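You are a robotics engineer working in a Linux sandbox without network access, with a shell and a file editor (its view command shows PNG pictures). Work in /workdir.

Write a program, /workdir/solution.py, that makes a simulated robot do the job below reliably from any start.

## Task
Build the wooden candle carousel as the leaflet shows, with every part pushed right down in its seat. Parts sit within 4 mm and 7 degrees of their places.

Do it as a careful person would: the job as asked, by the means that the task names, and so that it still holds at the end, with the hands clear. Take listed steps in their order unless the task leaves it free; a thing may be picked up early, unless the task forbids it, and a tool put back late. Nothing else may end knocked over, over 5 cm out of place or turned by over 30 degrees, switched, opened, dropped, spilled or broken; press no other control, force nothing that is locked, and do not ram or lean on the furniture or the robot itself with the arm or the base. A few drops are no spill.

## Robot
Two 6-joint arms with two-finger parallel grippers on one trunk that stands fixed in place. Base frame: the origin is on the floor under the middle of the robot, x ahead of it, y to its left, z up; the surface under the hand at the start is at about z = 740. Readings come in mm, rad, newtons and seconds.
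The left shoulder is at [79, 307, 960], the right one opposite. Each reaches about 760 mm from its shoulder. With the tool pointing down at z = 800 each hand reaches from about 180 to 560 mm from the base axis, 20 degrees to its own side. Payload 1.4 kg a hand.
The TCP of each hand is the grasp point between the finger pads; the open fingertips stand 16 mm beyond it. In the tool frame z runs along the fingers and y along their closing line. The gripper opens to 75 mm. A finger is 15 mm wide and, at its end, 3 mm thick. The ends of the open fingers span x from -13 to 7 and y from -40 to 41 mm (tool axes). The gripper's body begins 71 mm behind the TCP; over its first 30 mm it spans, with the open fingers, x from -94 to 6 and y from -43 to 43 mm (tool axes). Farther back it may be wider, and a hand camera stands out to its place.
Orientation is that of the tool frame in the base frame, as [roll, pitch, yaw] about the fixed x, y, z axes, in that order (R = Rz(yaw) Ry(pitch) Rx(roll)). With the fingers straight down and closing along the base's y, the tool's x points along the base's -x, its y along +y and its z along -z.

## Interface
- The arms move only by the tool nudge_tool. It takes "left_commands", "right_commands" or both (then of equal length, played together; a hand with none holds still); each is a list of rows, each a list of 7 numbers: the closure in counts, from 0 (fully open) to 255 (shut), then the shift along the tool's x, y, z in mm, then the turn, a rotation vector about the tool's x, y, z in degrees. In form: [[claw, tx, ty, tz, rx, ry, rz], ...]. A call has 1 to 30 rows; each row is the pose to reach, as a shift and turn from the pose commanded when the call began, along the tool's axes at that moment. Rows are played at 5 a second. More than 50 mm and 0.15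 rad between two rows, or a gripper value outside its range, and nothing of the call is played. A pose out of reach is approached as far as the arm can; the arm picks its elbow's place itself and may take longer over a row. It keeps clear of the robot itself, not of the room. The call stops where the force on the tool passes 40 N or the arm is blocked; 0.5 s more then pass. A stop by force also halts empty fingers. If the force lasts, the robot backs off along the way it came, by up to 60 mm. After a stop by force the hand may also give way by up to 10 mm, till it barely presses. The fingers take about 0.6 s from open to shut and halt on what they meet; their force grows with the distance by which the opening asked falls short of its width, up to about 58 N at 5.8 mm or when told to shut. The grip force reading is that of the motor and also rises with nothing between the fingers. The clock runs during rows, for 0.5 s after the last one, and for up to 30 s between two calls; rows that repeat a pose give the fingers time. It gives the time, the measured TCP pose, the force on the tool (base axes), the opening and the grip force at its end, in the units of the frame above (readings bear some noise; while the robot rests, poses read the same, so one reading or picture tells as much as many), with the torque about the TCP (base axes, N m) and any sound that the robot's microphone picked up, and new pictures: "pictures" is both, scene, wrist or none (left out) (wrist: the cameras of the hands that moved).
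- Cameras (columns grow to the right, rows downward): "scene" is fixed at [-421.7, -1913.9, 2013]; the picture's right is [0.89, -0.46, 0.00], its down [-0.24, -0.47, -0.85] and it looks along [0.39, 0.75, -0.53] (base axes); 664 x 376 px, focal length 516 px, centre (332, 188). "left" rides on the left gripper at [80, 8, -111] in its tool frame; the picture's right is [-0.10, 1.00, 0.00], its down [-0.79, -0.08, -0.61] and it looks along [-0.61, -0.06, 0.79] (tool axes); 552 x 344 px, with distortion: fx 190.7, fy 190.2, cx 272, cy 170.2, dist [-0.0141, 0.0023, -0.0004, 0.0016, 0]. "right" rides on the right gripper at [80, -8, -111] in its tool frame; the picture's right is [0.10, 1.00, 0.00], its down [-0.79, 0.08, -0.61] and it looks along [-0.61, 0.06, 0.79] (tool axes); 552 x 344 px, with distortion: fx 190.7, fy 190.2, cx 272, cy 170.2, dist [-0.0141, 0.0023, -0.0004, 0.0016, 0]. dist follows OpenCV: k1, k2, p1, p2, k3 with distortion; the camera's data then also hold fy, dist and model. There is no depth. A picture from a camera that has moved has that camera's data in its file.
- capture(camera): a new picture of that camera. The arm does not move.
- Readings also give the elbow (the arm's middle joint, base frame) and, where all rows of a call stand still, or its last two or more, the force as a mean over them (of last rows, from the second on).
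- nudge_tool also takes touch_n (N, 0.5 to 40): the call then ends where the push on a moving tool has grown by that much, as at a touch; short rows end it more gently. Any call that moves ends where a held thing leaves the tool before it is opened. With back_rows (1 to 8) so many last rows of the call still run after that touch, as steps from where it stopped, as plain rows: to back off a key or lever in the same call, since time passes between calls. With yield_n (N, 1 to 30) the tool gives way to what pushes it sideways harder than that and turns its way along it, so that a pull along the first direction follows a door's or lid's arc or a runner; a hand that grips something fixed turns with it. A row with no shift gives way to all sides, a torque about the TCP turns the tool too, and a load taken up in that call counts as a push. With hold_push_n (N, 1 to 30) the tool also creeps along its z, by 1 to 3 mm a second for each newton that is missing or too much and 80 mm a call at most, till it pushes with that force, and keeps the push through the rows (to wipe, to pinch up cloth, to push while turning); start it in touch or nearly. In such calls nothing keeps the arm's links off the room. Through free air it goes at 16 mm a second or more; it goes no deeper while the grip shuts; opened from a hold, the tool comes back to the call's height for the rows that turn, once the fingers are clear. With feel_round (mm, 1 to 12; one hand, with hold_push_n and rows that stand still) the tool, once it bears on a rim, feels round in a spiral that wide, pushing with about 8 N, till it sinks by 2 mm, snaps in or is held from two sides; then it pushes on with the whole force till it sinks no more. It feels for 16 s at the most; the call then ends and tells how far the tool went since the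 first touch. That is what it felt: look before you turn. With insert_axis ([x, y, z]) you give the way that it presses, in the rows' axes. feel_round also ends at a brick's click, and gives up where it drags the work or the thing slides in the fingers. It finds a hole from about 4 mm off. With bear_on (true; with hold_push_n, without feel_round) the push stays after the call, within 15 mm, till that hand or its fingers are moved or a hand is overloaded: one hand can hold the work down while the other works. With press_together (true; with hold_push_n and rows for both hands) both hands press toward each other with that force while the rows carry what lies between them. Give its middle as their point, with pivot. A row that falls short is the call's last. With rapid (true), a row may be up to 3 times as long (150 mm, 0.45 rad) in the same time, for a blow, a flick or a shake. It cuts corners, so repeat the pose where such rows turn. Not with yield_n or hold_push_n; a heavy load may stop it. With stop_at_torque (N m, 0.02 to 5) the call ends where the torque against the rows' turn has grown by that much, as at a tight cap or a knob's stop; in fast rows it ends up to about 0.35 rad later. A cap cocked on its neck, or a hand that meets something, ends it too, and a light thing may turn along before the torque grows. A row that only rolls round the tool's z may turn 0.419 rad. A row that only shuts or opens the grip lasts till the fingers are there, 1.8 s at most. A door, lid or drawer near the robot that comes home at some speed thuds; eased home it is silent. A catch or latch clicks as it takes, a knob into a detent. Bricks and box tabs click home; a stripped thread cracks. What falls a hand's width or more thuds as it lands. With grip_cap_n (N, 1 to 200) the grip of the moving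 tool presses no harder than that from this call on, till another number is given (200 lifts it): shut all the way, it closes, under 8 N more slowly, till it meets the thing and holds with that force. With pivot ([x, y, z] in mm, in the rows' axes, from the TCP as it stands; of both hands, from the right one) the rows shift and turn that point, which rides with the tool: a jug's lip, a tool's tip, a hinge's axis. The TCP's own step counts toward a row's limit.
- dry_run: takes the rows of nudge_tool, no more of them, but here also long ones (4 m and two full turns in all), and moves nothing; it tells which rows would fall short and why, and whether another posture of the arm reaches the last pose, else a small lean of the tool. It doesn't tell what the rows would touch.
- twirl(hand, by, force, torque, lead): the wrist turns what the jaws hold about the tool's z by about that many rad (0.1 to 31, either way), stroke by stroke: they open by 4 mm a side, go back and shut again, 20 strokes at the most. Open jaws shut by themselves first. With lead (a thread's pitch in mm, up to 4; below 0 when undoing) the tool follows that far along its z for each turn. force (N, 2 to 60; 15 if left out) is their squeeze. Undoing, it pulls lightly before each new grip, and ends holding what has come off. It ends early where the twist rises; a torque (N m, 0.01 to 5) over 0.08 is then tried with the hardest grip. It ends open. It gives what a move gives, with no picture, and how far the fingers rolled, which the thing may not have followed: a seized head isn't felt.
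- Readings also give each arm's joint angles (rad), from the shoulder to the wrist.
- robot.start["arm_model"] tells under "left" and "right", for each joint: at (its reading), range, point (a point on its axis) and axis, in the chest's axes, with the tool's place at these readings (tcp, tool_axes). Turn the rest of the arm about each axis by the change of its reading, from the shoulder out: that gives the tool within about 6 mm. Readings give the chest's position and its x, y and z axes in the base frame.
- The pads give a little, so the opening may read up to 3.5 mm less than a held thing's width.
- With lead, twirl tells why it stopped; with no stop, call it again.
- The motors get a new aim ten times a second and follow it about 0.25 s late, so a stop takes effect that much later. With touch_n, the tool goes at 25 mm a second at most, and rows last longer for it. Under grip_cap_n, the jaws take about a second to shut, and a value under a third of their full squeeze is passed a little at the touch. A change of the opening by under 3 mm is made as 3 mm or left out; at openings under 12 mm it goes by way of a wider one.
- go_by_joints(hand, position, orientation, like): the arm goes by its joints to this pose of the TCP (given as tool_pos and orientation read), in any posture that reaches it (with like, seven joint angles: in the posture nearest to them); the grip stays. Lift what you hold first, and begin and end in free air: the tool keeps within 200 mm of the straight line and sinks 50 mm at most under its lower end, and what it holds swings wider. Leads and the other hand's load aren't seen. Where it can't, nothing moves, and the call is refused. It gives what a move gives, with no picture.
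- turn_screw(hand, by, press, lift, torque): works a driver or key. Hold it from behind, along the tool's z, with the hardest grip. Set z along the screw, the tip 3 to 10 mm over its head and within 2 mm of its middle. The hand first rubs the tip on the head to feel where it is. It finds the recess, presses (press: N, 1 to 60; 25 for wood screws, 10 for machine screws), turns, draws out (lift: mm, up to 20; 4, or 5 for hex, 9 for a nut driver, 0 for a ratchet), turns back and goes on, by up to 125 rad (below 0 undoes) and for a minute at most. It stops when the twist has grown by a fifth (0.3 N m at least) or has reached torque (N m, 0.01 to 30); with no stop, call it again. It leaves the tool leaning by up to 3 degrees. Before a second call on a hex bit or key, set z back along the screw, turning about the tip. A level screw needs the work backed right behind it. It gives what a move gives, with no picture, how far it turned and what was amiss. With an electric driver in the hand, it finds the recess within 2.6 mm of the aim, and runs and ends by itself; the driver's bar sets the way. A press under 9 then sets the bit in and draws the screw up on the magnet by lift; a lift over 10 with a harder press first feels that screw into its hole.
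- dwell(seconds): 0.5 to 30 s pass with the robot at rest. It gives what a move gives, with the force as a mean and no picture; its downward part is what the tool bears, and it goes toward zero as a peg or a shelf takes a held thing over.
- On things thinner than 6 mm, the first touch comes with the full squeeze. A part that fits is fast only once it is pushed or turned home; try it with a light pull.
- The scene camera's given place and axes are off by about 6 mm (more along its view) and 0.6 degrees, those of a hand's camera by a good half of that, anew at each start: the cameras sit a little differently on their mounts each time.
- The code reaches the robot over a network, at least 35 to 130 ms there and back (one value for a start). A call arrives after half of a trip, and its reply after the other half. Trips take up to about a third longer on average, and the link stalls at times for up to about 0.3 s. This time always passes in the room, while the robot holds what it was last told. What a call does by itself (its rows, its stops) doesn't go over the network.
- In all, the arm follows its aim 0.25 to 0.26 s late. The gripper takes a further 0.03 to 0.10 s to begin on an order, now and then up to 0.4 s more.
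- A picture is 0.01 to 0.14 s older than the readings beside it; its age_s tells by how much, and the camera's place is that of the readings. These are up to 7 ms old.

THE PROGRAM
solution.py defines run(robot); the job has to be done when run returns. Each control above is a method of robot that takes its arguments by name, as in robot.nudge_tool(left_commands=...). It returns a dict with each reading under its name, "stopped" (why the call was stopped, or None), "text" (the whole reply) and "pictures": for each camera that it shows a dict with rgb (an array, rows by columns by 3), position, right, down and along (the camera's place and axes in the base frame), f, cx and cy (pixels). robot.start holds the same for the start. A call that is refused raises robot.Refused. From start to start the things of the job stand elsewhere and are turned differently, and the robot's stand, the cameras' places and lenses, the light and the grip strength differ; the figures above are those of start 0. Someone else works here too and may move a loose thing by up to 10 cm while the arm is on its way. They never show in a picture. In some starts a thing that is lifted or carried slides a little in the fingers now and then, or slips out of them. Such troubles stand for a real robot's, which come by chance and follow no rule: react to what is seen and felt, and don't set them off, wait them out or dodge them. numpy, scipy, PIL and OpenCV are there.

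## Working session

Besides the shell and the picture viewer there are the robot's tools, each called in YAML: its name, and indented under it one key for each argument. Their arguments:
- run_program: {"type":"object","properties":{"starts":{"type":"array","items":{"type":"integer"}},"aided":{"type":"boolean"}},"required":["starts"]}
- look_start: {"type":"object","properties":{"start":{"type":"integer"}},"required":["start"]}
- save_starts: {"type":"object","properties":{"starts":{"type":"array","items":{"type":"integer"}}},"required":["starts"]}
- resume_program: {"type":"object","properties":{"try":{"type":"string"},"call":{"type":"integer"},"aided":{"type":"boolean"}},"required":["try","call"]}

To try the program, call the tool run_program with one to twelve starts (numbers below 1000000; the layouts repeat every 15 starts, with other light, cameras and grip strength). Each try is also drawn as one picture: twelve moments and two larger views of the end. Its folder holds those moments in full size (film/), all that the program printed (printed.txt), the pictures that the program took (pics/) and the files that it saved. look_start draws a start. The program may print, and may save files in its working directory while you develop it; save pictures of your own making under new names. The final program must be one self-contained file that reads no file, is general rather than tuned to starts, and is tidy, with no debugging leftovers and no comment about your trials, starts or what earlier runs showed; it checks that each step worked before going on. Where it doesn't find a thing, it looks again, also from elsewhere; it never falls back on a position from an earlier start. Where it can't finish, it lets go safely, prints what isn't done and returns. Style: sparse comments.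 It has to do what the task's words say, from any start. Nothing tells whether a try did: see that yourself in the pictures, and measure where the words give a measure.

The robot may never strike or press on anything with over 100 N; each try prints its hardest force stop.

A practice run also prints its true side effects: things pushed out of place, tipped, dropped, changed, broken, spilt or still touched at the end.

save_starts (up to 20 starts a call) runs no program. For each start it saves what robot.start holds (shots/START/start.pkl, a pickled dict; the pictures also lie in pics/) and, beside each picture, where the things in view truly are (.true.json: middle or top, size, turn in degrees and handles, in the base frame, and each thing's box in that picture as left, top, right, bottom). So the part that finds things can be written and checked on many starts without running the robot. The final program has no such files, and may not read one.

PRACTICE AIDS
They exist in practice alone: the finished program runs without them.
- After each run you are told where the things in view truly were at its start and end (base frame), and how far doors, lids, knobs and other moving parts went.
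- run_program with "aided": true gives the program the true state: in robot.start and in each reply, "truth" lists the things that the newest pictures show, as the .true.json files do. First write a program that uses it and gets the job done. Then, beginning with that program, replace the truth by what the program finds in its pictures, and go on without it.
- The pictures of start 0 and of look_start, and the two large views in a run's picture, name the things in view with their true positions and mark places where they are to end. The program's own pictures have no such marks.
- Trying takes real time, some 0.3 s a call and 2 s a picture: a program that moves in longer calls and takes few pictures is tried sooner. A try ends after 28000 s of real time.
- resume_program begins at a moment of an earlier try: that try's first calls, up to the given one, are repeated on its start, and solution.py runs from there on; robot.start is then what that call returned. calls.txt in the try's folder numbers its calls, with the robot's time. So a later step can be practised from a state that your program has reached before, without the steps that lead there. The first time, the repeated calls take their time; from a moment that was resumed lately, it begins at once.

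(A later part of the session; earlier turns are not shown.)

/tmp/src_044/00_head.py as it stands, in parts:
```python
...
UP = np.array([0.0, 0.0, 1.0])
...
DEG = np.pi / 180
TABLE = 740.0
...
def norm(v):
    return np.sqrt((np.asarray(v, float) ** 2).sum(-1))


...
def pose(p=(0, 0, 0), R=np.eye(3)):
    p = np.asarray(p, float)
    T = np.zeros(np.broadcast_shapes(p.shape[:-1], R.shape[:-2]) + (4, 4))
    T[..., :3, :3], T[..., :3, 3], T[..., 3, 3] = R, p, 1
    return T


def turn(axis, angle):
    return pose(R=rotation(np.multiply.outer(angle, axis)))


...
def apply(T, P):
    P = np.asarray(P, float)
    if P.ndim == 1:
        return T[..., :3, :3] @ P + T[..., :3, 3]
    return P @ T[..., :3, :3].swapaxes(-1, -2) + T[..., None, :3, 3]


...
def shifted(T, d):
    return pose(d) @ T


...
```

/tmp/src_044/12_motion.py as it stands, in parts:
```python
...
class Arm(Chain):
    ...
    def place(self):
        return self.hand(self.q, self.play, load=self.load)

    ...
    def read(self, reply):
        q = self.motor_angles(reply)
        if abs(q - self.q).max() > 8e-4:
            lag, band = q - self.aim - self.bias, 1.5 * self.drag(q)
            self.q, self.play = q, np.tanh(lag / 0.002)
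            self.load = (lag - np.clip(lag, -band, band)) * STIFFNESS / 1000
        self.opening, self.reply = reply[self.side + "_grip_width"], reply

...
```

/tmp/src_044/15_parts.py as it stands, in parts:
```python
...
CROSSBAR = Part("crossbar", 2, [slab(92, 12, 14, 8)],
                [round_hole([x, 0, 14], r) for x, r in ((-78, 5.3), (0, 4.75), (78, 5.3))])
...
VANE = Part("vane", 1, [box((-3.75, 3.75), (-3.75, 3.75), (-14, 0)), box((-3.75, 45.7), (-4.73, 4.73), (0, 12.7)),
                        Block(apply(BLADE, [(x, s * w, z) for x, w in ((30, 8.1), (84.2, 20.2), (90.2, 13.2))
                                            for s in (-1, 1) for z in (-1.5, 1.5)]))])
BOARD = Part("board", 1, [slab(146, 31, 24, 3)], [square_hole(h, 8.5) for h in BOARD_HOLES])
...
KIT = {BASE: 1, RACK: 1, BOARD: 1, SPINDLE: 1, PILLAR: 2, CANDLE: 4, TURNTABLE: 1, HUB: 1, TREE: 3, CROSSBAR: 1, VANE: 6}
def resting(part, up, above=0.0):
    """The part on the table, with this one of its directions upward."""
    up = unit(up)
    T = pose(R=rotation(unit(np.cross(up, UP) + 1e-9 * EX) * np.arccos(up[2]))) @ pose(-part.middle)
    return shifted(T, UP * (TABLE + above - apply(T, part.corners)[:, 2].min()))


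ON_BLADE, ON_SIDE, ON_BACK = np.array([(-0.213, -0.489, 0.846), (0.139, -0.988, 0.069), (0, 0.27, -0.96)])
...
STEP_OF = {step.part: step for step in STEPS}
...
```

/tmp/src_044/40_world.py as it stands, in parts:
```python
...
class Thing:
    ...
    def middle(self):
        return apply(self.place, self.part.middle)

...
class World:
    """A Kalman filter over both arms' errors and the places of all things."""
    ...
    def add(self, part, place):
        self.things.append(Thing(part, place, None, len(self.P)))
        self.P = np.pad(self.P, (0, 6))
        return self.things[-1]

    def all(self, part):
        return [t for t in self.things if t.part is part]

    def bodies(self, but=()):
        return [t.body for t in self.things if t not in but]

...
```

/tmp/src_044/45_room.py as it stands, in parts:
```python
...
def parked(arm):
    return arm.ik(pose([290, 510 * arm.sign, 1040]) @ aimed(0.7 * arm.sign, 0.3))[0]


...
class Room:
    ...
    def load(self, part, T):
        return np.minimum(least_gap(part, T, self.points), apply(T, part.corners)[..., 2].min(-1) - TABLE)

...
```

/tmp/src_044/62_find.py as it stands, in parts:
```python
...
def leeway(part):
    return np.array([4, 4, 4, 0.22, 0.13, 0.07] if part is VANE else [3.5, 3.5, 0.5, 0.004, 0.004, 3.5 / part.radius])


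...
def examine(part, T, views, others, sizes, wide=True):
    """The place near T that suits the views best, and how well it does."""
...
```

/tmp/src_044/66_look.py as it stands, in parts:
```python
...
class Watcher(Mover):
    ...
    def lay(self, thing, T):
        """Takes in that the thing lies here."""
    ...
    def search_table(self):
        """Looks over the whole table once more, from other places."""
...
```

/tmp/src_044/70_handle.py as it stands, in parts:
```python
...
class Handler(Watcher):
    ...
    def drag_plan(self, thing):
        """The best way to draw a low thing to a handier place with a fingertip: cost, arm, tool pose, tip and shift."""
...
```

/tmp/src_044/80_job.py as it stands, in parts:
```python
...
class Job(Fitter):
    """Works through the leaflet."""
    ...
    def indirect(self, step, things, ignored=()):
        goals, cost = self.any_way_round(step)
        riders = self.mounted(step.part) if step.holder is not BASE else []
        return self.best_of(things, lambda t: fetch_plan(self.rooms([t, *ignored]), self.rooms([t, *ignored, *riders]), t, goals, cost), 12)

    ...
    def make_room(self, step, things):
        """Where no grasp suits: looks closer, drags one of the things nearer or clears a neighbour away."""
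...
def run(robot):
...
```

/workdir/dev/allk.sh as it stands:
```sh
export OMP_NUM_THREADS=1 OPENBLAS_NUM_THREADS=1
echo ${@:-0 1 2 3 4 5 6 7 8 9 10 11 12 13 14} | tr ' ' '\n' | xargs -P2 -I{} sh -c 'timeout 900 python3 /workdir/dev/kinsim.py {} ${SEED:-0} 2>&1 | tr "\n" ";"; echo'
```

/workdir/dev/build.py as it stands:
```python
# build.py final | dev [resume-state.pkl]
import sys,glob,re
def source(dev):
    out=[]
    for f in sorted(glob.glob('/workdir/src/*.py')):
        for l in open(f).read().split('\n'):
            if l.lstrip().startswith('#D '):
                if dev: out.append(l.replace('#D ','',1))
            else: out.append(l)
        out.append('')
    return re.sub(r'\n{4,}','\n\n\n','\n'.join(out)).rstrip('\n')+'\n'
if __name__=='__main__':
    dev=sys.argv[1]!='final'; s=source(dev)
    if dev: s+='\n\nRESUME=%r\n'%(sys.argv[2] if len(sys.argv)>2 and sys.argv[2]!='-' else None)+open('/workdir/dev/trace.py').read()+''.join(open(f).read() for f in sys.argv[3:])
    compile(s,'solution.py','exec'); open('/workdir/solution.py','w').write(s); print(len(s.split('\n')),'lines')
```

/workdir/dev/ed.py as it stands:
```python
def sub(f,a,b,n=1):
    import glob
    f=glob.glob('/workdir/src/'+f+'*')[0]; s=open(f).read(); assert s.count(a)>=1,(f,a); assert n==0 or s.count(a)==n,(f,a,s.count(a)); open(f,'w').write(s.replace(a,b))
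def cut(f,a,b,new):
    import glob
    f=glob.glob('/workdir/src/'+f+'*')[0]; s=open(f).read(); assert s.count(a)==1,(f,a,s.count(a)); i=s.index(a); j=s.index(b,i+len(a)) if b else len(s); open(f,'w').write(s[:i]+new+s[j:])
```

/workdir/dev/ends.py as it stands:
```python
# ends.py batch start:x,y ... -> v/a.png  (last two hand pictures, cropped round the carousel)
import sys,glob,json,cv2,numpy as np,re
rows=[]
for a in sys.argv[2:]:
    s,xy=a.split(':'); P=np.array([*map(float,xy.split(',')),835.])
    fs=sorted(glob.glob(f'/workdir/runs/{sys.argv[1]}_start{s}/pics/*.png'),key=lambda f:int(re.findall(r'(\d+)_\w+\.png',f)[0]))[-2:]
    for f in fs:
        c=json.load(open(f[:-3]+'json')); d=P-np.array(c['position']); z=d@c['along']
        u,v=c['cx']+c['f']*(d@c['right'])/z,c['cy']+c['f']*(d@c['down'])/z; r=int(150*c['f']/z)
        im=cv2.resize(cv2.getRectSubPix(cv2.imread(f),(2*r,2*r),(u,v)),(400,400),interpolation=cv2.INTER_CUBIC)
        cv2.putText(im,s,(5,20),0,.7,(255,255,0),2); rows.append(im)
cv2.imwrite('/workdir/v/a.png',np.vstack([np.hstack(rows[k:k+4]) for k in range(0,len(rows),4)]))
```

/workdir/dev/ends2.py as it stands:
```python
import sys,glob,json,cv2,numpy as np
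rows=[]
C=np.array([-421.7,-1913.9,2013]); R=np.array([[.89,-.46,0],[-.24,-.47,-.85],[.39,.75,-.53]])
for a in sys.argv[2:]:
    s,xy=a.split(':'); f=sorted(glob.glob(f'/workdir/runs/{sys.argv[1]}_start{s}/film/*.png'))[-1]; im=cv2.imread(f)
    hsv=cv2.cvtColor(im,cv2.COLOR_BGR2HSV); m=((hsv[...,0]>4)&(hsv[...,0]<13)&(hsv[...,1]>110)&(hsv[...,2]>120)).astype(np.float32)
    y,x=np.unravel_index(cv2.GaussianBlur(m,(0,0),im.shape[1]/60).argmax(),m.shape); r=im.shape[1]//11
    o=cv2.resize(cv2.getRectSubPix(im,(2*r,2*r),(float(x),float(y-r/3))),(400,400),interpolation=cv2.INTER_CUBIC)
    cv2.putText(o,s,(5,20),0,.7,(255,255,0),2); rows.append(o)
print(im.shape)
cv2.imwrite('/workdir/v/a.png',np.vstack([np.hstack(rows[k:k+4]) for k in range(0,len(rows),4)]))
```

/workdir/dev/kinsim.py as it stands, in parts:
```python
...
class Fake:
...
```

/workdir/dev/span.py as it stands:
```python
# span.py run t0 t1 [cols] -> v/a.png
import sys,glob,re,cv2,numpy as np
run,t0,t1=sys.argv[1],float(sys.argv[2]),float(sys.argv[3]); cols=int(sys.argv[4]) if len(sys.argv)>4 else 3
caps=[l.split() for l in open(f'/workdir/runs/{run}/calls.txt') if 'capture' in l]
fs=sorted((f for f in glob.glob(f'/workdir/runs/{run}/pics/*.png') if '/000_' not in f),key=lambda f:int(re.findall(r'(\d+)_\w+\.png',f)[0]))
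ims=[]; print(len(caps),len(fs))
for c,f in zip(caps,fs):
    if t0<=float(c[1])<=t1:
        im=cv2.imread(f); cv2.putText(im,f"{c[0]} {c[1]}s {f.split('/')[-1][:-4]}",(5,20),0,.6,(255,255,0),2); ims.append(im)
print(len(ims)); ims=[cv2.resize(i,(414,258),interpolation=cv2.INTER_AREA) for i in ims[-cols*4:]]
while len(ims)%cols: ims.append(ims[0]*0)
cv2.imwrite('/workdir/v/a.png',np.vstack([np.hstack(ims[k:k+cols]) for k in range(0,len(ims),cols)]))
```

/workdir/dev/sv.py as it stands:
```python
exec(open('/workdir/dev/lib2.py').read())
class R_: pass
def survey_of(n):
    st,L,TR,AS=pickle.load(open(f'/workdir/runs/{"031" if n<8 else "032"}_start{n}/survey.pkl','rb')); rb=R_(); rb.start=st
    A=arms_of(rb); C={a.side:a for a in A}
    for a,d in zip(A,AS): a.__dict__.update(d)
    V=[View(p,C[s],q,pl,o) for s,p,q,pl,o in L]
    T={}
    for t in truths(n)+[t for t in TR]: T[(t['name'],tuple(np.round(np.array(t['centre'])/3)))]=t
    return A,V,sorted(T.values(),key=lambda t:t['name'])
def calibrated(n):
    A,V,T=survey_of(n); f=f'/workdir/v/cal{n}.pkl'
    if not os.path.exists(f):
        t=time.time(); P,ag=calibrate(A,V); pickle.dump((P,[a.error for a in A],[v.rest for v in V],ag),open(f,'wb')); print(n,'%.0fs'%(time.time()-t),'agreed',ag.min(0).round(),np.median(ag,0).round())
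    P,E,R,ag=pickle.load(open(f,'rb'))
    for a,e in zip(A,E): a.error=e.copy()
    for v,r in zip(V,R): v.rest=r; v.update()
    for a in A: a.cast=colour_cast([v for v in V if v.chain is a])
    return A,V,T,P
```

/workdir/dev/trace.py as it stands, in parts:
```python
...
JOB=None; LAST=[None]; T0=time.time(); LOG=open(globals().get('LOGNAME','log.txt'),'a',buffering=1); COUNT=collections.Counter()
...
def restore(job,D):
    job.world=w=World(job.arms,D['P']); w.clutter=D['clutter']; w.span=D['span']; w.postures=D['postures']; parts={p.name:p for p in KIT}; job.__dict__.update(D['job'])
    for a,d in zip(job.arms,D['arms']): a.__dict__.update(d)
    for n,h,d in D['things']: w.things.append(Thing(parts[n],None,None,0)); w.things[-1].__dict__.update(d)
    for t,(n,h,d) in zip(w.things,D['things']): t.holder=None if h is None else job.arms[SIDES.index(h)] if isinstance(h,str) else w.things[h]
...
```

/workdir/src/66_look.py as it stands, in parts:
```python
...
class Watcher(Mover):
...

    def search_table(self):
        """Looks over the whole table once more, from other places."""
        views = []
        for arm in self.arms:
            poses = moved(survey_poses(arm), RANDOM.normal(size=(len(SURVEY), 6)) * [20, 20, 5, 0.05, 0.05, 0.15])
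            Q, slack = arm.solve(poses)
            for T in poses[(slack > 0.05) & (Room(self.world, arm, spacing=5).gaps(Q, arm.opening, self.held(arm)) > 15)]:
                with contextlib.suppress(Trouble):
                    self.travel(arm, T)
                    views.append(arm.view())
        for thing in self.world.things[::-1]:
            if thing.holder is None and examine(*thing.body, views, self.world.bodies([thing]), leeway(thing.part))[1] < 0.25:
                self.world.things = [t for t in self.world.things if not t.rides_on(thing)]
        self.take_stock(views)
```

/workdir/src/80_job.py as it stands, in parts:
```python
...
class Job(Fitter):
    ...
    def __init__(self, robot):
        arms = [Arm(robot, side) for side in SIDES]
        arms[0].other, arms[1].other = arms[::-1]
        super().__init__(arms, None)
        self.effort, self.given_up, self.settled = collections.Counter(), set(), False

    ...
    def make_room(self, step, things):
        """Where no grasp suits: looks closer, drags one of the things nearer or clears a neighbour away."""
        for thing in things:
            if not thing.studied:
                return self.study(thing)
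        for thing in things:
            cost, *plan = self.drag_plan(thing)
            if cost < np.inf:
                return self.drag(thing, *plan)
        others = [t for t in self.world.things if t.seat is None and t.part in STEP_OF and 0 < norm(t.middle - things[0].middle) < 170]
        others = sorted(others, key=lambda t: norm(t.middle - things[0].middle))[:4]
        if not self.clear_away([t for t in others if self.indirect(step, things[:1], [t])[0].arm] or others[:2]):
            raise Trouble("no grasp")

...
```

```bash
cd /workdir; export OMP_NUM_THREADS=1 OPENBLAS_NUM_THREADS=1; python3 dev/span.py 044_start146 1090 1290 4; cat src/55_plan.py; for r in runs/03[6-9]_start{11,26,41}/log.txt; do [ -f $r ] && { echo $r; grep -n "crossbar" $r | grep -v see# | head -8 | cut -c1-170; }; done
```

```text
225 225
12

# ---------------------------------------------------------------- plans

@functools.cache
def mass_centre(part):
    P = RANDOM.uniform(part.corners.min(0), part.corners.max(0), (30000, 3))
    return P[part.distance(P) < 0].mean(0)


def toppled(part, T):
    """Where the part comes to lie on the table when it is let go at T."""
    levers, up, speed = mass_centre(part) - part.corners, T[2, :3], 0
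    for step in np.linspace(0.006, 0, 1200):
        lever = levers[np.argmax(levers @ up)]
        speed = 0.8 * speed + step * unit(lever - up * (lever @ up))
        up = unit(up - speed)
    up, foot = T[:3, :3] @ up, pose(apply(T, part.corners[np.argmax(levers @ T[2, :3])]))
    T = foot @ turn(unit(np.cross(up, UP)), np.arccos(min(up[2], 1))) @ inv(foot) @ T
    return shifted(T, UP * (TABLE - apply(T, part.corners)[:, 2].min()))


def let_fall(part, up, heights, cost=0):
    """Letting the part go with this side up: as it is let go, as it comes to lie, and a cost."""
    let_go = resting(part, up)
    lying = toppled(part, let_go)
    cost += (let_go - lying)[2] @ [*mass_centre(part), 1] / 2.5
    if part is VANE:
        cost += 9 * np.arccos(min(lying[2, :3] @ ON_BLADE, 1))
    return [(shifted(let_go, UP * height), lying, cost + height / 2.5) for height in heights]


@functools.cache
def rests(part):
    """Ways to set a part on the table."""
    if part is VANE:
        ups = [(pitch, np.sin(a), np.cos(a)) for a in np.arange(0, 360, 15) * DEG for pitch in (-0.2, -0.7)]
        return [(resting(part, ON_BLADE),) * 2 + (0,)] + [way for up in ups for way in let_fall(part, up, (0.5, 4, 8), 0.5)]
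    ups = [(UP, 0)] * (part not in (PILLAR, SPINDLE)) + [(LYING.get(part), 1)] * (part in LYING)
    rolls = (-0.8, 0.8) * (part is CROSSBAR)
    return ([(resting(part, up), resting(part, up), cost) for up, cost in ups]
            + [way for a in rolls for way in let_fall(part, (0, np.sin(a), np.cos(a)), (2, 9, 16), 6)])


def put_downs(thing, held, count):
    """So many of these ways and of letting the thing go as it is, the more often the more of the grasps they suit."""
    part = thing.part
    let_go, lying, cost = (np.array(c) for c in zip(*rests(part), *let_fall(part, thing.place[2, :3], (2, 10), 7)))
    rolls = turn(UP, np.arange(0, 360, 360 if part.turns else 15) * DEG)
    let_go, lying, cost = (let_go[:, None] @ rolls).reshape(-1, 4, 4), np.repeat(lying, len(rolls), 0), np.repeat(cost, len(rolls))
    T = (let_go[:, None] @ held).reshape(-1, 4, 4)
    handy = ramp(-T[:, 2, 2], -0.3, 0.6) * (Room.fingertips(T, 25) > -1) * (apply(T, BODY_TIPS)[..., 2].min(-1) > TABLE + 3)
    odds = np.exp(-cost / 7) * np.sqrt(handy.reshape(len(cost), -1).mean(1)) + 1e-9
    odds[0] *= 8 if part is VANE else 1
    way = RANDOM.choice(len(odds), count, p=odds / odds.sum())
    return let_go[way], lying[way], cost[way]


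class Plan:
    """One arm takes a thing with one grasp to one of some goals."""

    def __init__(self, arm=None, grasps=None, k=None, goal=None, index=None, cost=np.inf):
        self.arm, self.goal, self.index, self.cost = arm, goal, index, cost
        if arm:
            self.k, self.grasp, self.width = k, grasps.poses[k], grasps.width[k]


def carry_plan(rooms, thing, goals, goal_cost, step=None):
    """The best way to bring the thing to one of the goals in one go."""
    grasps, best = Grasps(thing.part), Plan()
    for room in rooms:
        if not (norm(goals[:, :2, 3] - room.arm.points[0, :2]) < 760).any():
            continue
        k, cost = grasps.at(room, thing.place, bool(step), RISE)
        cost = cost + (seating_cost(thing.part, grasps.poses[k]) if step else 0)
        some = cheapest(cost, max(40000 // len(goals), 60), 1.5)
        total = grasps.pairs(room, k[some], cost[some], goals, goal_cost, step)
        if total.size and total.min() < best.cost:
            i, j = np.unravel_index(total.argmin(), total.shape)
            best = Plan(room.arm, grasps, k[some[i]], goals[j], j, total.min())
    return best


def seating_cost(part, G):
    """The hand's camera should see the end that goes in, and the grip should be near it."""
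    tip = apply(inv(G), TIPS.get(part, np.zeros(3)))
    sight = np.arctan2(80 - tip[:, 0], 111 + tip[:, 2]) / DEG
    tilt = np.arctan2(-G[:, 2, 0], -G[:, 2, 2]) / DEG
    return 3 * ramp(-sight, -6, 2) + 0.012 * norm(tip) + ramp(abs(tilt - 42), 12, 45) * 2


def seating_grasps(room, part, goals, goal_cost):
    """Some of the best grasps with which the arm could take the part from the table and seat it, and their costs."""
    grasps, found = Grasps(part), []
    for _, lying, _ in rests(part)[:1 if part in (VANE, CROSSBAR) else 2]:
        T = lying @ grasps.poses
        handy = grasps.exact & (room.fingertips(T, 25) > 0.5) & (apply(T, BODY_TIPS)[..., 2].min(-1) > TABLE + 6)
        k = cheapest(np.where(handy, grasps.cost + seating_cost(part, grasps.poses), np.inf), 500, 2)
        grasps.squeeze(k)
        k = k[np.isfinite(grasps.cost[k]) & grasps.exact[k]][:max(25000 // len(goals), 40)]
        cost = grasps.pairs(room, k, grasps.cost[k] + seating_cost(part, grasps.poses[k]), goals, goal_cost, STEP_OF[part]).min(1)
        best = cheapest(cost, 32)
        found.append((k[best], cost[best]))
    return (np.concatenate(c) for c in zip(*found))


def floor_plan(room):
    """Points over which nothing should be put."""
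    return thinned(room.points[room.points[:, 2] < TABLE + 130] * [1, 1, 0], 5) + UP * (TABLE + 8)


def free_spots(room, thing, held, count):
    """Random places on the table where the thing would lie clear of all others: as let go, as lying, cost."""
    part, (let_go, lying, cost) = thing.part, put_downs(thing, held, count)
    spot = pose(np.c_[RANDOM.uniform(250, 620, count), np.sort(RANDOM.uniform(*room.span, count)), np.zeros(count)])
    spot = spot @ turn(UP, RANDOM.uniform(0, 2 * np.pi, count))
    let_go, lying = spot @ let_go, spot @ lying
    cost = cost + penalty(least_gap(part, lying, floor_plan(room)), 12, FAR)
    cost += penalty(room.clutter.query(apply(lying, part.middle))[0] - part.radius, 25, 60)
    k = np.isfinite(cost)
    return let_go[k], lying[k], cost[k]


def fetch_plan(rooms, seating_rooms, thing, goals, goal_cost):
    """The best way to set the thing down where a grasp that can seat it will be at hand."""
    part, grasps = thing.part, Grasps(thing.part)
    k, cost = (np.concatenate(c) for c in zip(*(grasps.at(room, thing.place, False, RISE) for room in rooms)))
    if not len(k):
        return Plan()
    let_go, lying, cost = free_spots(rooms[0], thing, grasps.held[k[cheapest(cost, 200, 2)]], 3500)
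    onward = np.full(len(cost), 25.0)
    for room, seating_room in zip(rooms, seating_rooms):
        k, seating = seating_grasps(seating_room, part, goals, goal_cost)
        if len(k):
            T = lying[:, None] @ grasps.poses[k]
            total = seating + stretch(room.arm, T, 0.1)
            tried = np.argsort(total, 1)[:, :3]
            good = cheapest(np.take_along_axis(total, tried, 1)[:, -1], 400)
            for j in tried.T:
                good = np.sort(good)
                more = crowding(room, T[good, j[good]], opening_for(grasps.width[k[j[good]]]), RISE, -4)
                onward[good] = np.minimum(onward[good], total[good, j[good]] + more)
            onward = np.minimum(onward, 12 + abs(norm(lying[:, :2, 3] - room.arm.points[0, :2]) - 340) / 25)
    cost = cost + onward + norm(lying[:, :3, 3] - thing.middle) / 400
    for best in (np.union1d(cheapest(cost, 250), cheapest(cost, 200, 10)), cheapest(cost, 1200, 30)):
        plan = carry_plan(rooms, thing, let_go[best], cost[best])
        if plan.arm:
            plan.lying = lying[best[plan.index]]
            break
    return plan
runs/036_start11/log.txt
416:1133.2 drag crossbar right [635.2 -34.3 746.6] [ -88.3 -107.8    0. ] tilt 47.42
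421:1170.5 look for crossbar [ 535.9 -149.6  746.5]
431:1183.0 drag crossbar right [633.6 -36.  746.2] [ -89.5 -101.7    0. ] tilt 48.05
441:1218.9 grasp crossbar right c3.2 w24 at [-50.   0.  19.] tilt 23->23 from [ 547. -140.  740.] to [ 601. -182.  740.]
450:1244.6 set down crossbar [ 601.  -182.4  740. ] -4.0
456:1256.6 grasp crossbar right c3.0 w24 at [-63.   0.  19.] tilt 30->30 from [ 601. -185.  740.] to [598. -97. 740.]
465:1276.4 set down crossbar [598. -97. 740.] -3.9
471:1287.4 grasp crossbar right c3.0 w24 at [-51.   0.  19.] tilt 30->30 from [596. -99. 740.] to [ 569. -176.  740.]
runs/038_start26/log.txt
391: 945.0 drag crossbar right [633.5 -33.1 746.1] [-96.3 -97.2   0. ] tilt 45.65
399: 973.2 grasp crossbar right c3.8 w24 at [-63.   0.  19.] tilt 30->30 from [ 542. -116.  740.] to [ 549. -110.  740.]
408: 993.9 set down crossbar [ 549.3 -109.6  740. ] -3.6
413:1004.4 grasp crossbar right c3.5 w24 at [-65.   0.  18.] tilt 37->37 from [ 546. -113.  740.] to [358. 207. 880.]
422:1021.7 seat crossbar [357.8 207.  880.1] 0.4
runs/039_start41/log.txt
394:1059.4 drag crossbar right [639.6 -30.  746.2] [-92.8 -75.7   0. ] tilt 51.53
399:1093.9 look for crossbar [ 535.2 -109.2  746.2]
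405:1093.9 drag crossbar right [636.4 -33.7 746.1] [ -76.1 -107.8    0. ] tilt 45.42
413:1126.1 grasp crossbar right c4.0 w24 at [-62.   0.  19.] tilt 15->15 from [ 558. -146.  739.] to [ 327. -168.  740.]
423:1154.2 set down crossbar [ 327.2 -167.6  740. ] -3.8
428:1172.0 grasp crossbar left c1.4 w24 at [17.  0. 19.] tilt 30->30 from [ 324. -171.  740.] to [354. 217. 880.]
437:1202.3 seat crossbar [353.7 216.8 880. ] 0.4
```

View /workdir/v/a.png

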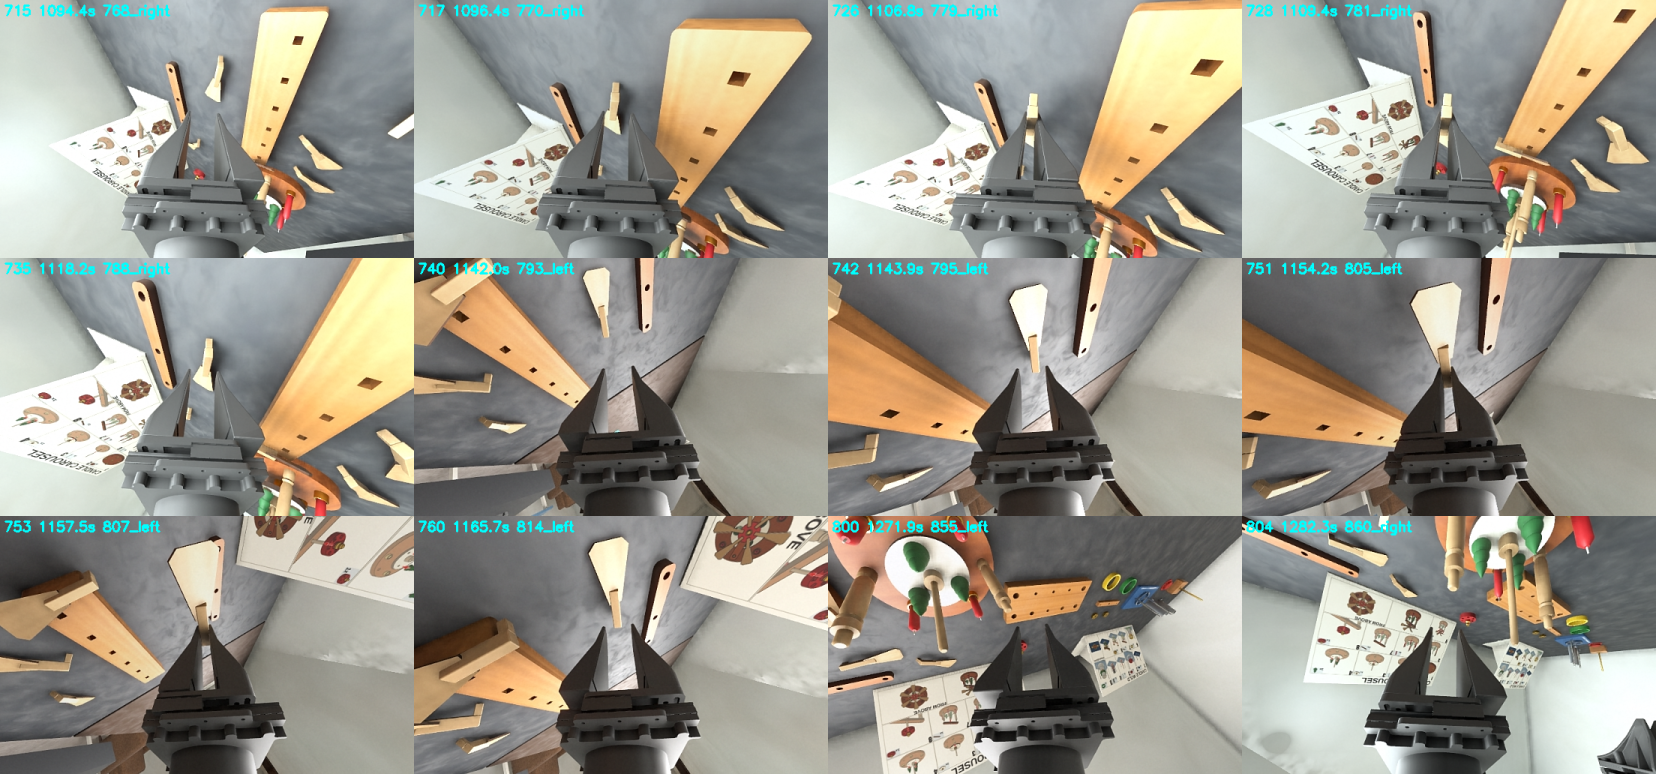

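save_starts:
  starts: [146]

```text
shots/146: start.pkl, pics/000_scene.true.json, pics/000_right.true.json, pics/000_left.true.json
```

```bash
cd /workdir; export OMP_NUM_THREADS=1 OPENBLAS_NUM_THREADS=1; cat src/45_room.py | sed -n 1,110p; grep -n "def restore" -A14 dev/trace.py | cut -c1-220; grep -n "def state" -A6 dev/trace.py | cut -c1-220; ls runs/039_start41 | tr '\n' ' ' | cut -c1-600; sed -n 380,396p runs/039_start41/log.txt | cut -c1-200; python3 dev/span.py 044_start146 940 1095 4
```

```text
# ---------------------------------------------------------------- free room

def ball(centre, radius):
    return Round([(0.6 * radius, -radius), (radius, -0.4 * radius), (radius, 0.4 * radius), (0.6 * radius, radius)]).corners + centre


BODY = Shape([box((-95, 6.5), (-43, 43), (-92, -62)), box((-97, -60), (-25, 25), (-111, -90)),
              Round([(30, -205), (30, -90)], at=(-45, 0)), box((-20, 70), (-12, 12), (-129, -119)), Block(CAMERA.corners[:8])])
BODY_TIPS = np.concatenate([CAMERA.corners[:8], PALM.corners[:8], ring(30, 20) * 30 + [-45, 0, -205]])
FINGERTIPS = np.array([(6.5, 0, 16), (-5, 0, 16), (-13, 0, 2), (-32, 0, -18)])
CHEST = Shape([box((-60, 160), (-440, 440), (700, 872)), box((-60, 30), (-70, 70), (872, 1400))]
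              + [Round([(58, 872), (58, 990), (30, 1025)], at=(60, y)) for y in (-300, 300)])


def links(arm, Q):
    """The arm between its elbow and its hand as rods: two ends and a radius."""
    P, axes, T = arm.frames(Q)
    across = axes[..., 3, :] * 15
    return [(P[..., 2, :], P[..., 3, :], 45), (P[..., 3, :] - across, P[..., 3, :] + across, 42),
            (P[..., 3, :], apply(T, arm.wrist) + axes[..., 4, :] * 65 * arm.sign, 38)]


def parked(arm):
    return arm.ik(pose([290, 510 * arm.sign, 1040]) @ aimed(0.7 * arm.sign, 0.3))[0]


def is_parked(arm):
    return norm(arm.q - parked(arm)) < 0.12


@functools.lru_cache(12)
def arm_cloud(arm, posture):
    """Points that lie well around the arm."""
    q = np.array(posture)
    rods = links(arm, q) + [(*arm.frames(q)[0][1:3], 50)] + [(*apply(arm.fk(q), [[x, 0, -120], [0, 0, -20]]), 45) for x in (-60, 70)]
    return thinned(np.concatenate([ball(p, r + 25) for a, b, r in rods for p in between(a, b, 25)]), 20)


def near_box(P, corners, margin):
    return P[((P > corners.min(0) - margin) & (P < corners.max(0) + margin)).all(1)]


def least_gap(shape, T, P, opening=None):
    """For each place of the shape, the least gap to the points. With opening, of a pair of fingers."""
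    least = np.full(len(T), FAR)
    P = near_box(P, T[:, :3, 3], norm(shape.middle) + shape.radius + FAR + OPEN / 2) if len(T) else P
    for k in range(0, len(T), 16):
        some = T[k:k + 16]
        centres = apply(some, shape.middle * [1, opening is None, 1])
        half = 0 if opening is None else np.broadcast_to(opening, len(T))[k:k + 16, None] / 2
        near = near_box(P, centres, shape.radius + FAR + np.max(half))
        if len(near):
            back = inv(some).astype(np.float32)
            X = near @ back[:, :3, :3].swapaxes(1, 2) + back[:, None, :3, 3]
            if opening is not None:
                X[..., 1] = abs(X[..., 1]) - half
            least[k:k + 16] = shape.gap(X).min(1)
    return least


class Room:
    """What an arm has to keep clear of, as points. The other arm is parked, or in each of the given postures."""

    def __init__(self, world, arm, but=(), spacing=2.5, postures=None):
        self.arm, self.span, self.clutter = arm, world.span, cKDTree(world.clutter)
        bodies = [t.body for t in world.things if t not in but and t.holder is not arm]
        clouds = [arm_cloud(arm.other, tuple(q.round(2))) for q in ([parked(arm.other)] if postures is None else postures)]
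        self.points = np.concatenate([apply(T, coarse(shape, spacing)) for shape, T in bodies]
                                     + [world.clutter, *clouds]).astype(np.float32)
        self.tall = cKDTree(thinned(self.points[self.points[:, 2] > TABLE + 15], 12))

    def around(self, centre, radius):
        nearby = copy.copy(self)
        nearby.points = self.points[norm(self.points - centre) < radius]
        return nearby

    @staticmethod
    def fingertips(T, opening):
        """How high the fingers stay over the table."""
        return T[:, 2, 3] + (T[:, 2, :3] @ FINGERTIPS.T).min(-1) - abs(T[:, 2, 1]) * (opening / 2 + 3) - TABLE

    def fingers(self, T, opening, table=True):
        return np.minimum(least_gap(FINGER, T, self.points, opening), self.fingertips(T, opening) if table else FAR)

    def body(self, T):
        tips = apply(T, BODY_TIPS)
        return np.min([least_gap(BODY, T, self.points), tips[..., 2].min(-1) - TABLE, CHEST.distance(tips).min(-1)], 0)

    def links(self, Q):
        rods = links(self.arm, Q)
        P = [(a + t * (b - a), r) for (a, b, r), count in zip(rods, (7, 2, 3)) for t in np.linspace(0, 1, count)]
        P, radius = np.array([p for p, _ in P]), np.array([r for _, r in P])[:, None]
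        gaps = np.minimum(self.tall.query(P, distance_upper_bound=45 + FAR)[0], P[..., 2] - TABLE)
        gaps[-3:] = np.minimum(gaps[-3:], CHEST.distance(P[-3:]))
        return (gaps - radius).min(0)

    def load(self, part, T):
        return np.minimum(least_gap(part, T, self.points), apply(T, part.corners)[..., 2].min(-1) - TABLE)

    def gaps(self, Q, opening, held=None):
        """The least gap of the arm, its hand and what it holds, at each of these motor angles."""
        T = self.arm.hand(Q)
        gaps = [self.fingers(T, opening), self.body(T), self.links(Q)]
        return np.min(gaps + ([self.load(held.part, T @ held.local)] if held else []), 0)

    def way(self, start, goal, opening, held, margin):
        """Corners of a free way between two postures. Near its ends it may be as tight as they are."""
        arm, ends = self.arm, np.array([start, goal])
        tight, spots = self.gaps(ends, opening, held), arm.fk(ends)
21:def restore(job,D):
22-    job.world=w=World(job.arms,D['P']); w.clutter=D['clutter']; w.span=D['span']; w.postures=D['postures']; parts={p.name:p for p in KIT}; job.__dict__.update(D['job'])
23-    for a,d in zip(job.arms,D['arms']): a.__dict__.update(d)
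24-    for n,h,d in D['things']: w.things.append(Thing(parts[n],None,None,0)); w.things[-1].__dict__.update(d)
25-    for t,(n,h,d) in zip(w.things,D['things']): t.holder=None if h is None else job.arms[SIDES.index(h)] if isinstance(h,str) else w.things[h]
26-def seen(self,views,scores):
27-    COUNT['seen']+=1; n=COUNT['seen']
28-    note('    see#%d'%n,'v'+','.join(str(getattr(v,'number','')) for v in views),' '.join(f'{t.part.name[:4]}{"*" if isinstance(t.holder,Arm) else ""} {s:.2f}' for t,s in scores.items()))
29-    for v,tag in zip(views[::-1],'sh'):
30-        v.update(); cv2.imwrite(tag+'%04d.jpg'%n,overlay(v,list(scores),self.world.bodies()),[1,88])
31-def where(self,tag,T,point=ORIGIN):
32-    thing,a=self.thing,self.arm; d=apply(thing.place,point)-apply(T,point)
33-    side=unit(a.place[:3,1]*[1,1,0]); d=np.array([np.cross(side,UP),side,UP])@d
34-    x=['Fz',round(np.linalg.lstsq(a.jacobian(a.q)[:3].T/(STIFFNESS*DRAG)[:,None],(a.q-a.aim-a.bias)/DRAG,rcond=None)[0][2],1),'w',a.opening]
35-    note(tag,d,offset(thing.place,T)[3:]/DEG,*x)
16:def state(job):
17-    w=job.world; ix=lambda h:None if h is None else h.side if isinstance(h,Arm) else w.things.index(h)
18-    return dict(span=w.span,P=w.P.copy(),clutter=w.clutter,postures=w.postures,time=now(),job={k:v for k,v in job.__dict__.items() if k not in('arms','world')},
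19-        arms=[{k:copy.copy(getattr(a,k)) for k in('error','cast','q','aim','play','bias','load','claw','opening')} for a in w.arms],
20-        things=[(t.part.name,ix(t.holder),{k:v for k,v in t.__dict__.items() if k not in('part','holder')}) for t in w.things])
21-def restore(job,D):
22-    job.world=w=World(job.arms,D['P']); w.clutter=D['clutter']; w.span=D['span']; w.postures=D['postures']; parts={p.name:p for p in KIT}; job.__dict__.update(D['job'])
calls.txt ck001.pkl ck002.pkl ck003.pkl ck004.pkl ck005.pkl ck006.pkl ck007.pkl ck008.pkl ck009.pkl ck010.pkl ck011.pkl ck012.pkl ck013.pkl ck014.pkl ck015.pkl ck016.pkl ck017.pkl ck018.pkl ck019.pkl ck020.pkl ck021.pkl ck022.pkl ck023.pkl ck024.pkl ck025.pkl ck026.pkl ck027.pkl ck028.pkl ck029.pkl ck030.pkl ck031.pkl ck032.pkl film film.png h0008.jpg h0009.jpg h0010.jpg h0011.jpg h0012.jpg h0017.jpg h0018.jpg h0019.jpg h0020.jpg h0021.jpg h0026.jpg h0027.jpg h0028.jpg h0029.jpg h0030.jpg h0035.jpg h0036.jpg h0037.jpg h0038.jpg h0039.jpg h0052.jpg h0053.jpg h0054.jpg h0055.jpg h0056.jpg h0061.
1022.2   at grasp [-0.1 -0.1  0.1 -0.3  0.  -0.1]
1024.2   width 8.9 of 15.7
1025.6     see#113 v196 
1025.6   in hand [  2.4  11.7  17.5 -53.5  10.4   1.9] 8.9
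1025.6 set down vane [ 273.  -187.1  756.6] 2.5
1036.2     see#114 v197 boar 0.54
1044.2     see#115 v198 boar 0.61 vane 0.70
1044.2 ## ck 15 cpu 151 real 1930 rss 217 349
1044.2 direct none
1044.2 fetch none
1059.4     see#116 v199,200 cros 0.72
1059.4 ## ck 16 cpu 152 real 1950 rss 203 349
1059.4 direct none
1059.4 fetch none
1059.4 drag crossbar right [639.6 -30.  746.2] [-92.8 -75.7   0. ] tilt 51.53
1065.6     see#117 v201 boar 0.51 cros 0.80
1067.5     see#118 v202 boar 0.44 cros 0.76
225 225
23
```

View /workdir/v/a.png

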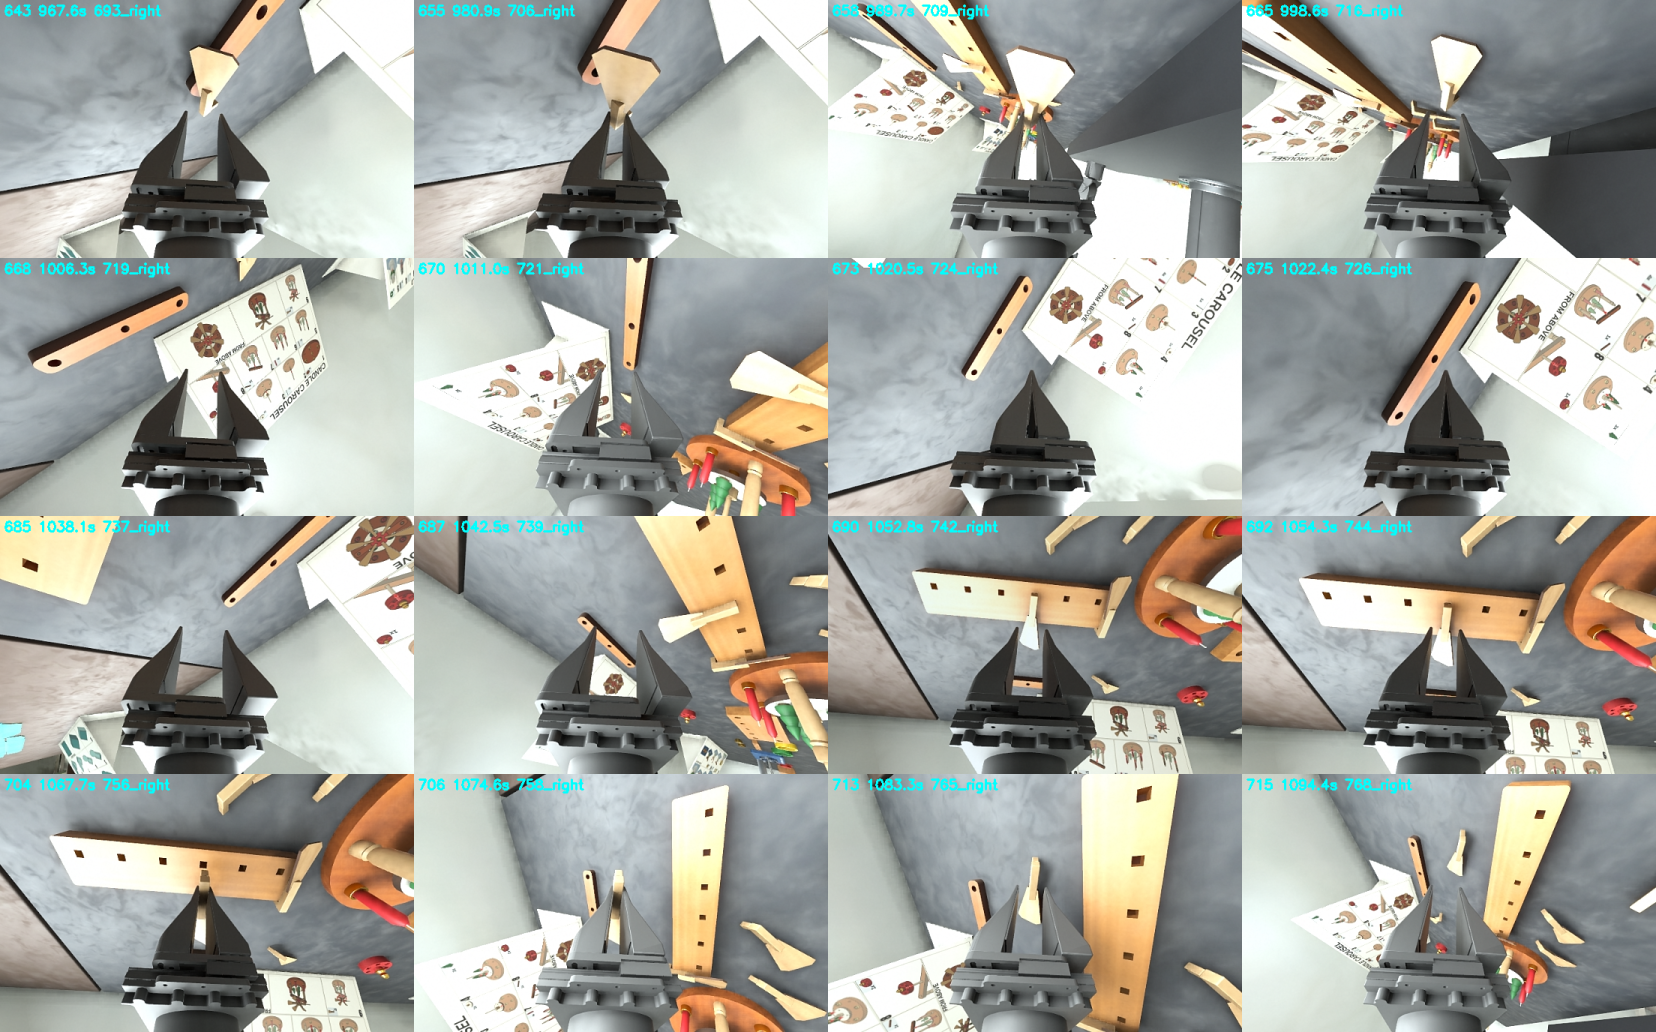

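```bash
cd /workdir; export OMP_NUM_THREADS=1 OPENBLAS_NUM_THREADS=1; grep -c "no grasp" runs/04[034]_*/printed.txt | grep -v ":0"; cat > dev/t_dead.py <<'E'
import sys; sys.argv=['x','146','0']
src=open('/workdir/dev/kinsim.py').read().split('run(Fake())')[0]; exec(src)
job=JOB=Job(Fake()); restore(job,pickle.load(open('/workdir/runs/039_start41/ck016.pkl','rb')))
for a in job.arms: a.q=a.aim=parked(a)
w=job.world; c,=w.all(CROSSBAR); v=min(w.all(VANE),key=lambda t:norm(t.middle[:2]-[456,-52]))
print([t.middle.round() for t in w.all(VANE)],c.middle,w.all(BOARD)[0].middle)
T=turn(UP,85*DEG)@resting(VANE,ON_BLADE); job.lay(v,shifted(T,np.r_[[567,45]-apply(T,VANE.middle)[:2],0]))
T0=c.place
for x,y in ((638,-42),(645,-35),(655,-42),(560,-120),(520,-130),(503,-130)):
    c.local=shifted(T0,np.r_[[x,y]-apply(T0,CROSSBAR.middle)[:2],0])
    print(x,y,'drag',[round(job.drag_plan(c)[0],1) for _ in range(2)],'fetch',round(job.indirect(STEP_OF[CROSSBAR],[c])[0].cost,1),'near',[round(norm(t.middle-c.middle)) for t in w.all(VANE)],flush=True)
print('clear',job.indirect(STEP_OF[VANE],[v])[0].cost)
E
timeout 120 python3 dev/t_dead.py
```

```text
runs/043_start113/printed.txt:86
runs/043_start129/printed.txt:22
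runs/044_start146/printed.txt:19
[array([457., -45., 770.]), array([321.,  -3., 748.]), array([292.,  86., 747.]), array([625., 165., 746.]), array([419.,  70., 768.]), array([ 291., -221.,  748.])] [639.6 -30.  746.2] [428.4 -69.4 753.3]
638 -42 drag [np.float64(2.8), np.float64(3.9)] fetch inf near [112, 319, 368, 208, 247, 391]
645 -35 drag [np.float64(3.5), np.float64(4.2)] fetch inf near [112, 326, 373, 201, 250, 400]
655 -42 drag [np.float64(4.1), np.float64(4.2)] fetch inf near [124, 336, 384, 210, 262, 406]
560 -120 drag [np.float64(1.0), np.float64(1.2)] fetch 4.4 near [165, 266, 338, 293, 237, 288]
520 -130 drag [inf, inf] fetch 3.5 near [181, 236, 314, 314, 225, 247]
503 -130 drag [inf, inf] fetch 3.0 near [186, 222, 302, 320, 218, 231]
clear 2.344142883916752
```

```bash
cd /workdir; export OMP_NUM_THREADS=1 OPENBLAS_NUM_THREADS=1; cat > /tmp/e.py <<'E'
exec(open('/workdir/dev/ed.py').read())
sub('66','''    def search_table(self):
        """Looks over the whole table once more, from other places."""''','''    def search_table(self, doubted=()):
        """Looks over the whole table once more, from other places. The doubted things have to be found anew."""''')
sub('66','''            if thing.holder is None and examine(*thing.body, views, self.world.bodies([thing]), leeway(thing.part))[1] < 0.25:
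''','''            others = self.world.bodies([thing])
            if thing in doubted or thing.holder is None and examine(*thing.body, views, others, leeway(thing.part))[1] < 0.25:
''')
sub('80','self.effort, self.given_up, self.settled = collections.Counter(), set(), False','self.effort, self.given_up, self.settled, self.dead_ends = collections.Counter(), set(), False, 0')
sub('80','''"""Where no grasp suits: looks closer, drags one of the things nearer or clears a neighbour away."""''','''"""Where no grasp suits: looks closer, drags one of the things nearer, clears a neighbour away or seeks them anew."""''')
sub('80','''        others = [t for t in self.world.things if t.seat is None and t.part in STEP_OF and 0 <''','''        self.dead_ends += 1
        if self.dead_ends % 3 == 0:
            return self.search_table([t for t in things if t.middle[2] < TABLE + 45])
        others = [t for t in self.world.things if t.seat is None and t.part in STEP_OF and 0 <''')
E
python3 /tmp/e.py; cat > dev/t_recount.py <<'E'
exec(open('/workdir/dev/sv.py').read())
n,name=int(sys.argv[1]),sys.argv[2]; A,V,TR,P=calibrated(n); parts={p.name:p for p in KIT}
job=Job.__new__(Job); job.arms=A; job.world=w=World(A,P); job.dead_ends=2
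for a,T in pickle.load(open(f'/workdir/v/found{n}.pkl','rb')): job.lay(w.add(parts[a],T),T)
w.clutter=pickle.load(open(f'/workdir/v/clutter{n}.pkl','rb'))
c=[t for t in w.all(parts[name]) if t.holder is None][0]; true=c.middle; b,=w.all(BOARD); count=len(w.things)
job.lay(c,b.place@pose([-20,10,10])); c.studied=True
for a in A:
    a.q=a.aim=parked(a); a.view=(lambda it:lambda:next(it))(itertools.cycle([v for v in V if v.chain is a]))
Job.travel=lambda *a:None; Job.drag_plan=lambda *a:(np.inf,None)
t=time.time(); wrong=c.middle; job.make_room(STEP_OF[c.part],[c])
print(n,name,'true',true,'believed',wrong,'-> off by',min(norm(t.middle-true) for t in w.all(c.part)).round(1),'things',count,len(w.things),'%.0fs'%(time.time()-t))
E
(timeout 150 python3 dev/t_recount.py 11 crossbar & timeout 150 python3 dev/t_recount.py 9 vane; wait)
```

```text
11 crossbar true [640.2 -30.1 746.7] believed [438.  -48.3 758. ] -> off by 0.3 things 22 22 10s
9 vane true [ 578.7 -177.3  748.1] believed [ 417.6 -318.2  752.5] -> off by 0.1 things 22 22 16s
```

```bash
cd /workdir; export OMP_NUM_THREADS=1 OPENBLAS_NUM_THREADS=1; python3 dev/ends.py 044 143:329,-60 144:449,-33 145:531,45 147:345,-196 148:351,-92; ls -t v/*.png | head -2
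```

```text
v/a.png
v/a128.pngTraceback (most recent call last):
  File "/workdir/dev/ends.py", line 12, in <module>
    cv2.imwrite('/workdir/v/a.png',np.vstack([np.hstack(rows[k:k+4]) for k in range(0,len(rows),4)]))
                                   ~~~~~~~~~^^^^^^^^^^^^^^^^^^^^^^^^^^^^^^^^^^^^^^^^^^^^^^^^^^^^^^^^
    return _nx.concatenate(arrs, 0, dtype=dtype, casting=casting)
           ~~~~~~~~~~~~~~~^^^^^^^^^^^^^^^^^^^^^^^^^^^^^^^^^^^^^^^
ValueError: all the input array dimensions except for the concatenation axis must match exactly, but along dimension 1, the array at index 0 has size 1600 and the array at index 2 has size 800
```

```bash
cd /workdir; export OMP_NUM_THREADS=1 OPENBLAS_NUM_THREADS=1; python3 dev/build.py final; python3 -c "
import importlib.util as u; s=u.spec_from_file_location('s','solution.py'); m=u.module_from_spec(s); s.loader.exec_module(m); print(m.run)"; diff keep/final_044.py solution.py; grep -nE "open\(|pickle|truth|#D|note\(" solution.py; awk 'length>140' solution.py | wc -l; python3 dev/ends.py 044 143:329,-60 144:449,-33 145:531,45 147:345,-196 148:351,-92 148:351,-92; cp v/a.png v/e1.png; python3 dev/ends2.py 044 143: 144: 145: 147: 148: 146: 2>&1 | tail -1; cp v/a.png v/e2.png; timeout 280 sh dev/allk.sh 11 2
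```

```text
3130 lines
<function run at 0x7eff4814c0e0>
2381,2382c2381,2382
<     def search_table(self):
<         """Looks over the whole table once more, from other places."""
---
>     def search_table(self, doubted=()):
>         """Looks over the whole table once more, from other places. The doubted things have to be found anew."""
2392c2392,2393
<             if thing.holder is None and examine(*thing.body, views, self.world.bodies([thing]), leeway(thing.part))[1] < 0.25:
---
>             others = self.world.bodies([thing])
>             if thing in doubted or thing.holder is None and examine(*thing.body, views, others, leeway(thing.part))[1] < 0.25:
2918c2919
<         self.effort, self.given_up, self.settled = collections.Counter(), set(), False
---
>         self.effort, self.given_up, self.settled, self.dead_ends = collections.Counter(), set(), False, 0
3010c3011
<         """Where no grasp suits: looks closer, drags one of the things nearer or clears a neighbour away."""
---
>         """Where no grasp suits: looks closer, drags one of the things nearer, clears a neighbour away or seeks them anew."""
3017a3019,3021
>         self.dead_ends += 1
>         if self.dead_ends % 3 == 0:
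>             return self.search_table([t for t in things if t.middle[2] < TABLE + 45])
0
ValueError: all the input array dimensions except for the concatenation axis must match exactly, but along dimension 1, the array at index 0 has size 1600 and the array at index 1 has size 800
At 1288 s, vane: the vane sticks in the board; planning anew.;The carousel is built.;11 t 1502 cpu 74 {'trou': 1, 't0': 25.100000000000005, 'spin': 1, 'turn': 1, 'tree': 5, 'pill': 2, 'cand': 4, 'cros': 5, 'hub': 1, 'vane': 7} trouble 1 tight 1;
The carousel is built.;2 t 1405 cpu 91 {'trou': 0, 't0': 24.900000000000002, 'spin': 1, 'turn': 1, 'tree': 4, 'pill': 2, 'cand': 4, 'cros': 1, 'hub': 1, 'vane': 10} trouble 0 tight 0;
```

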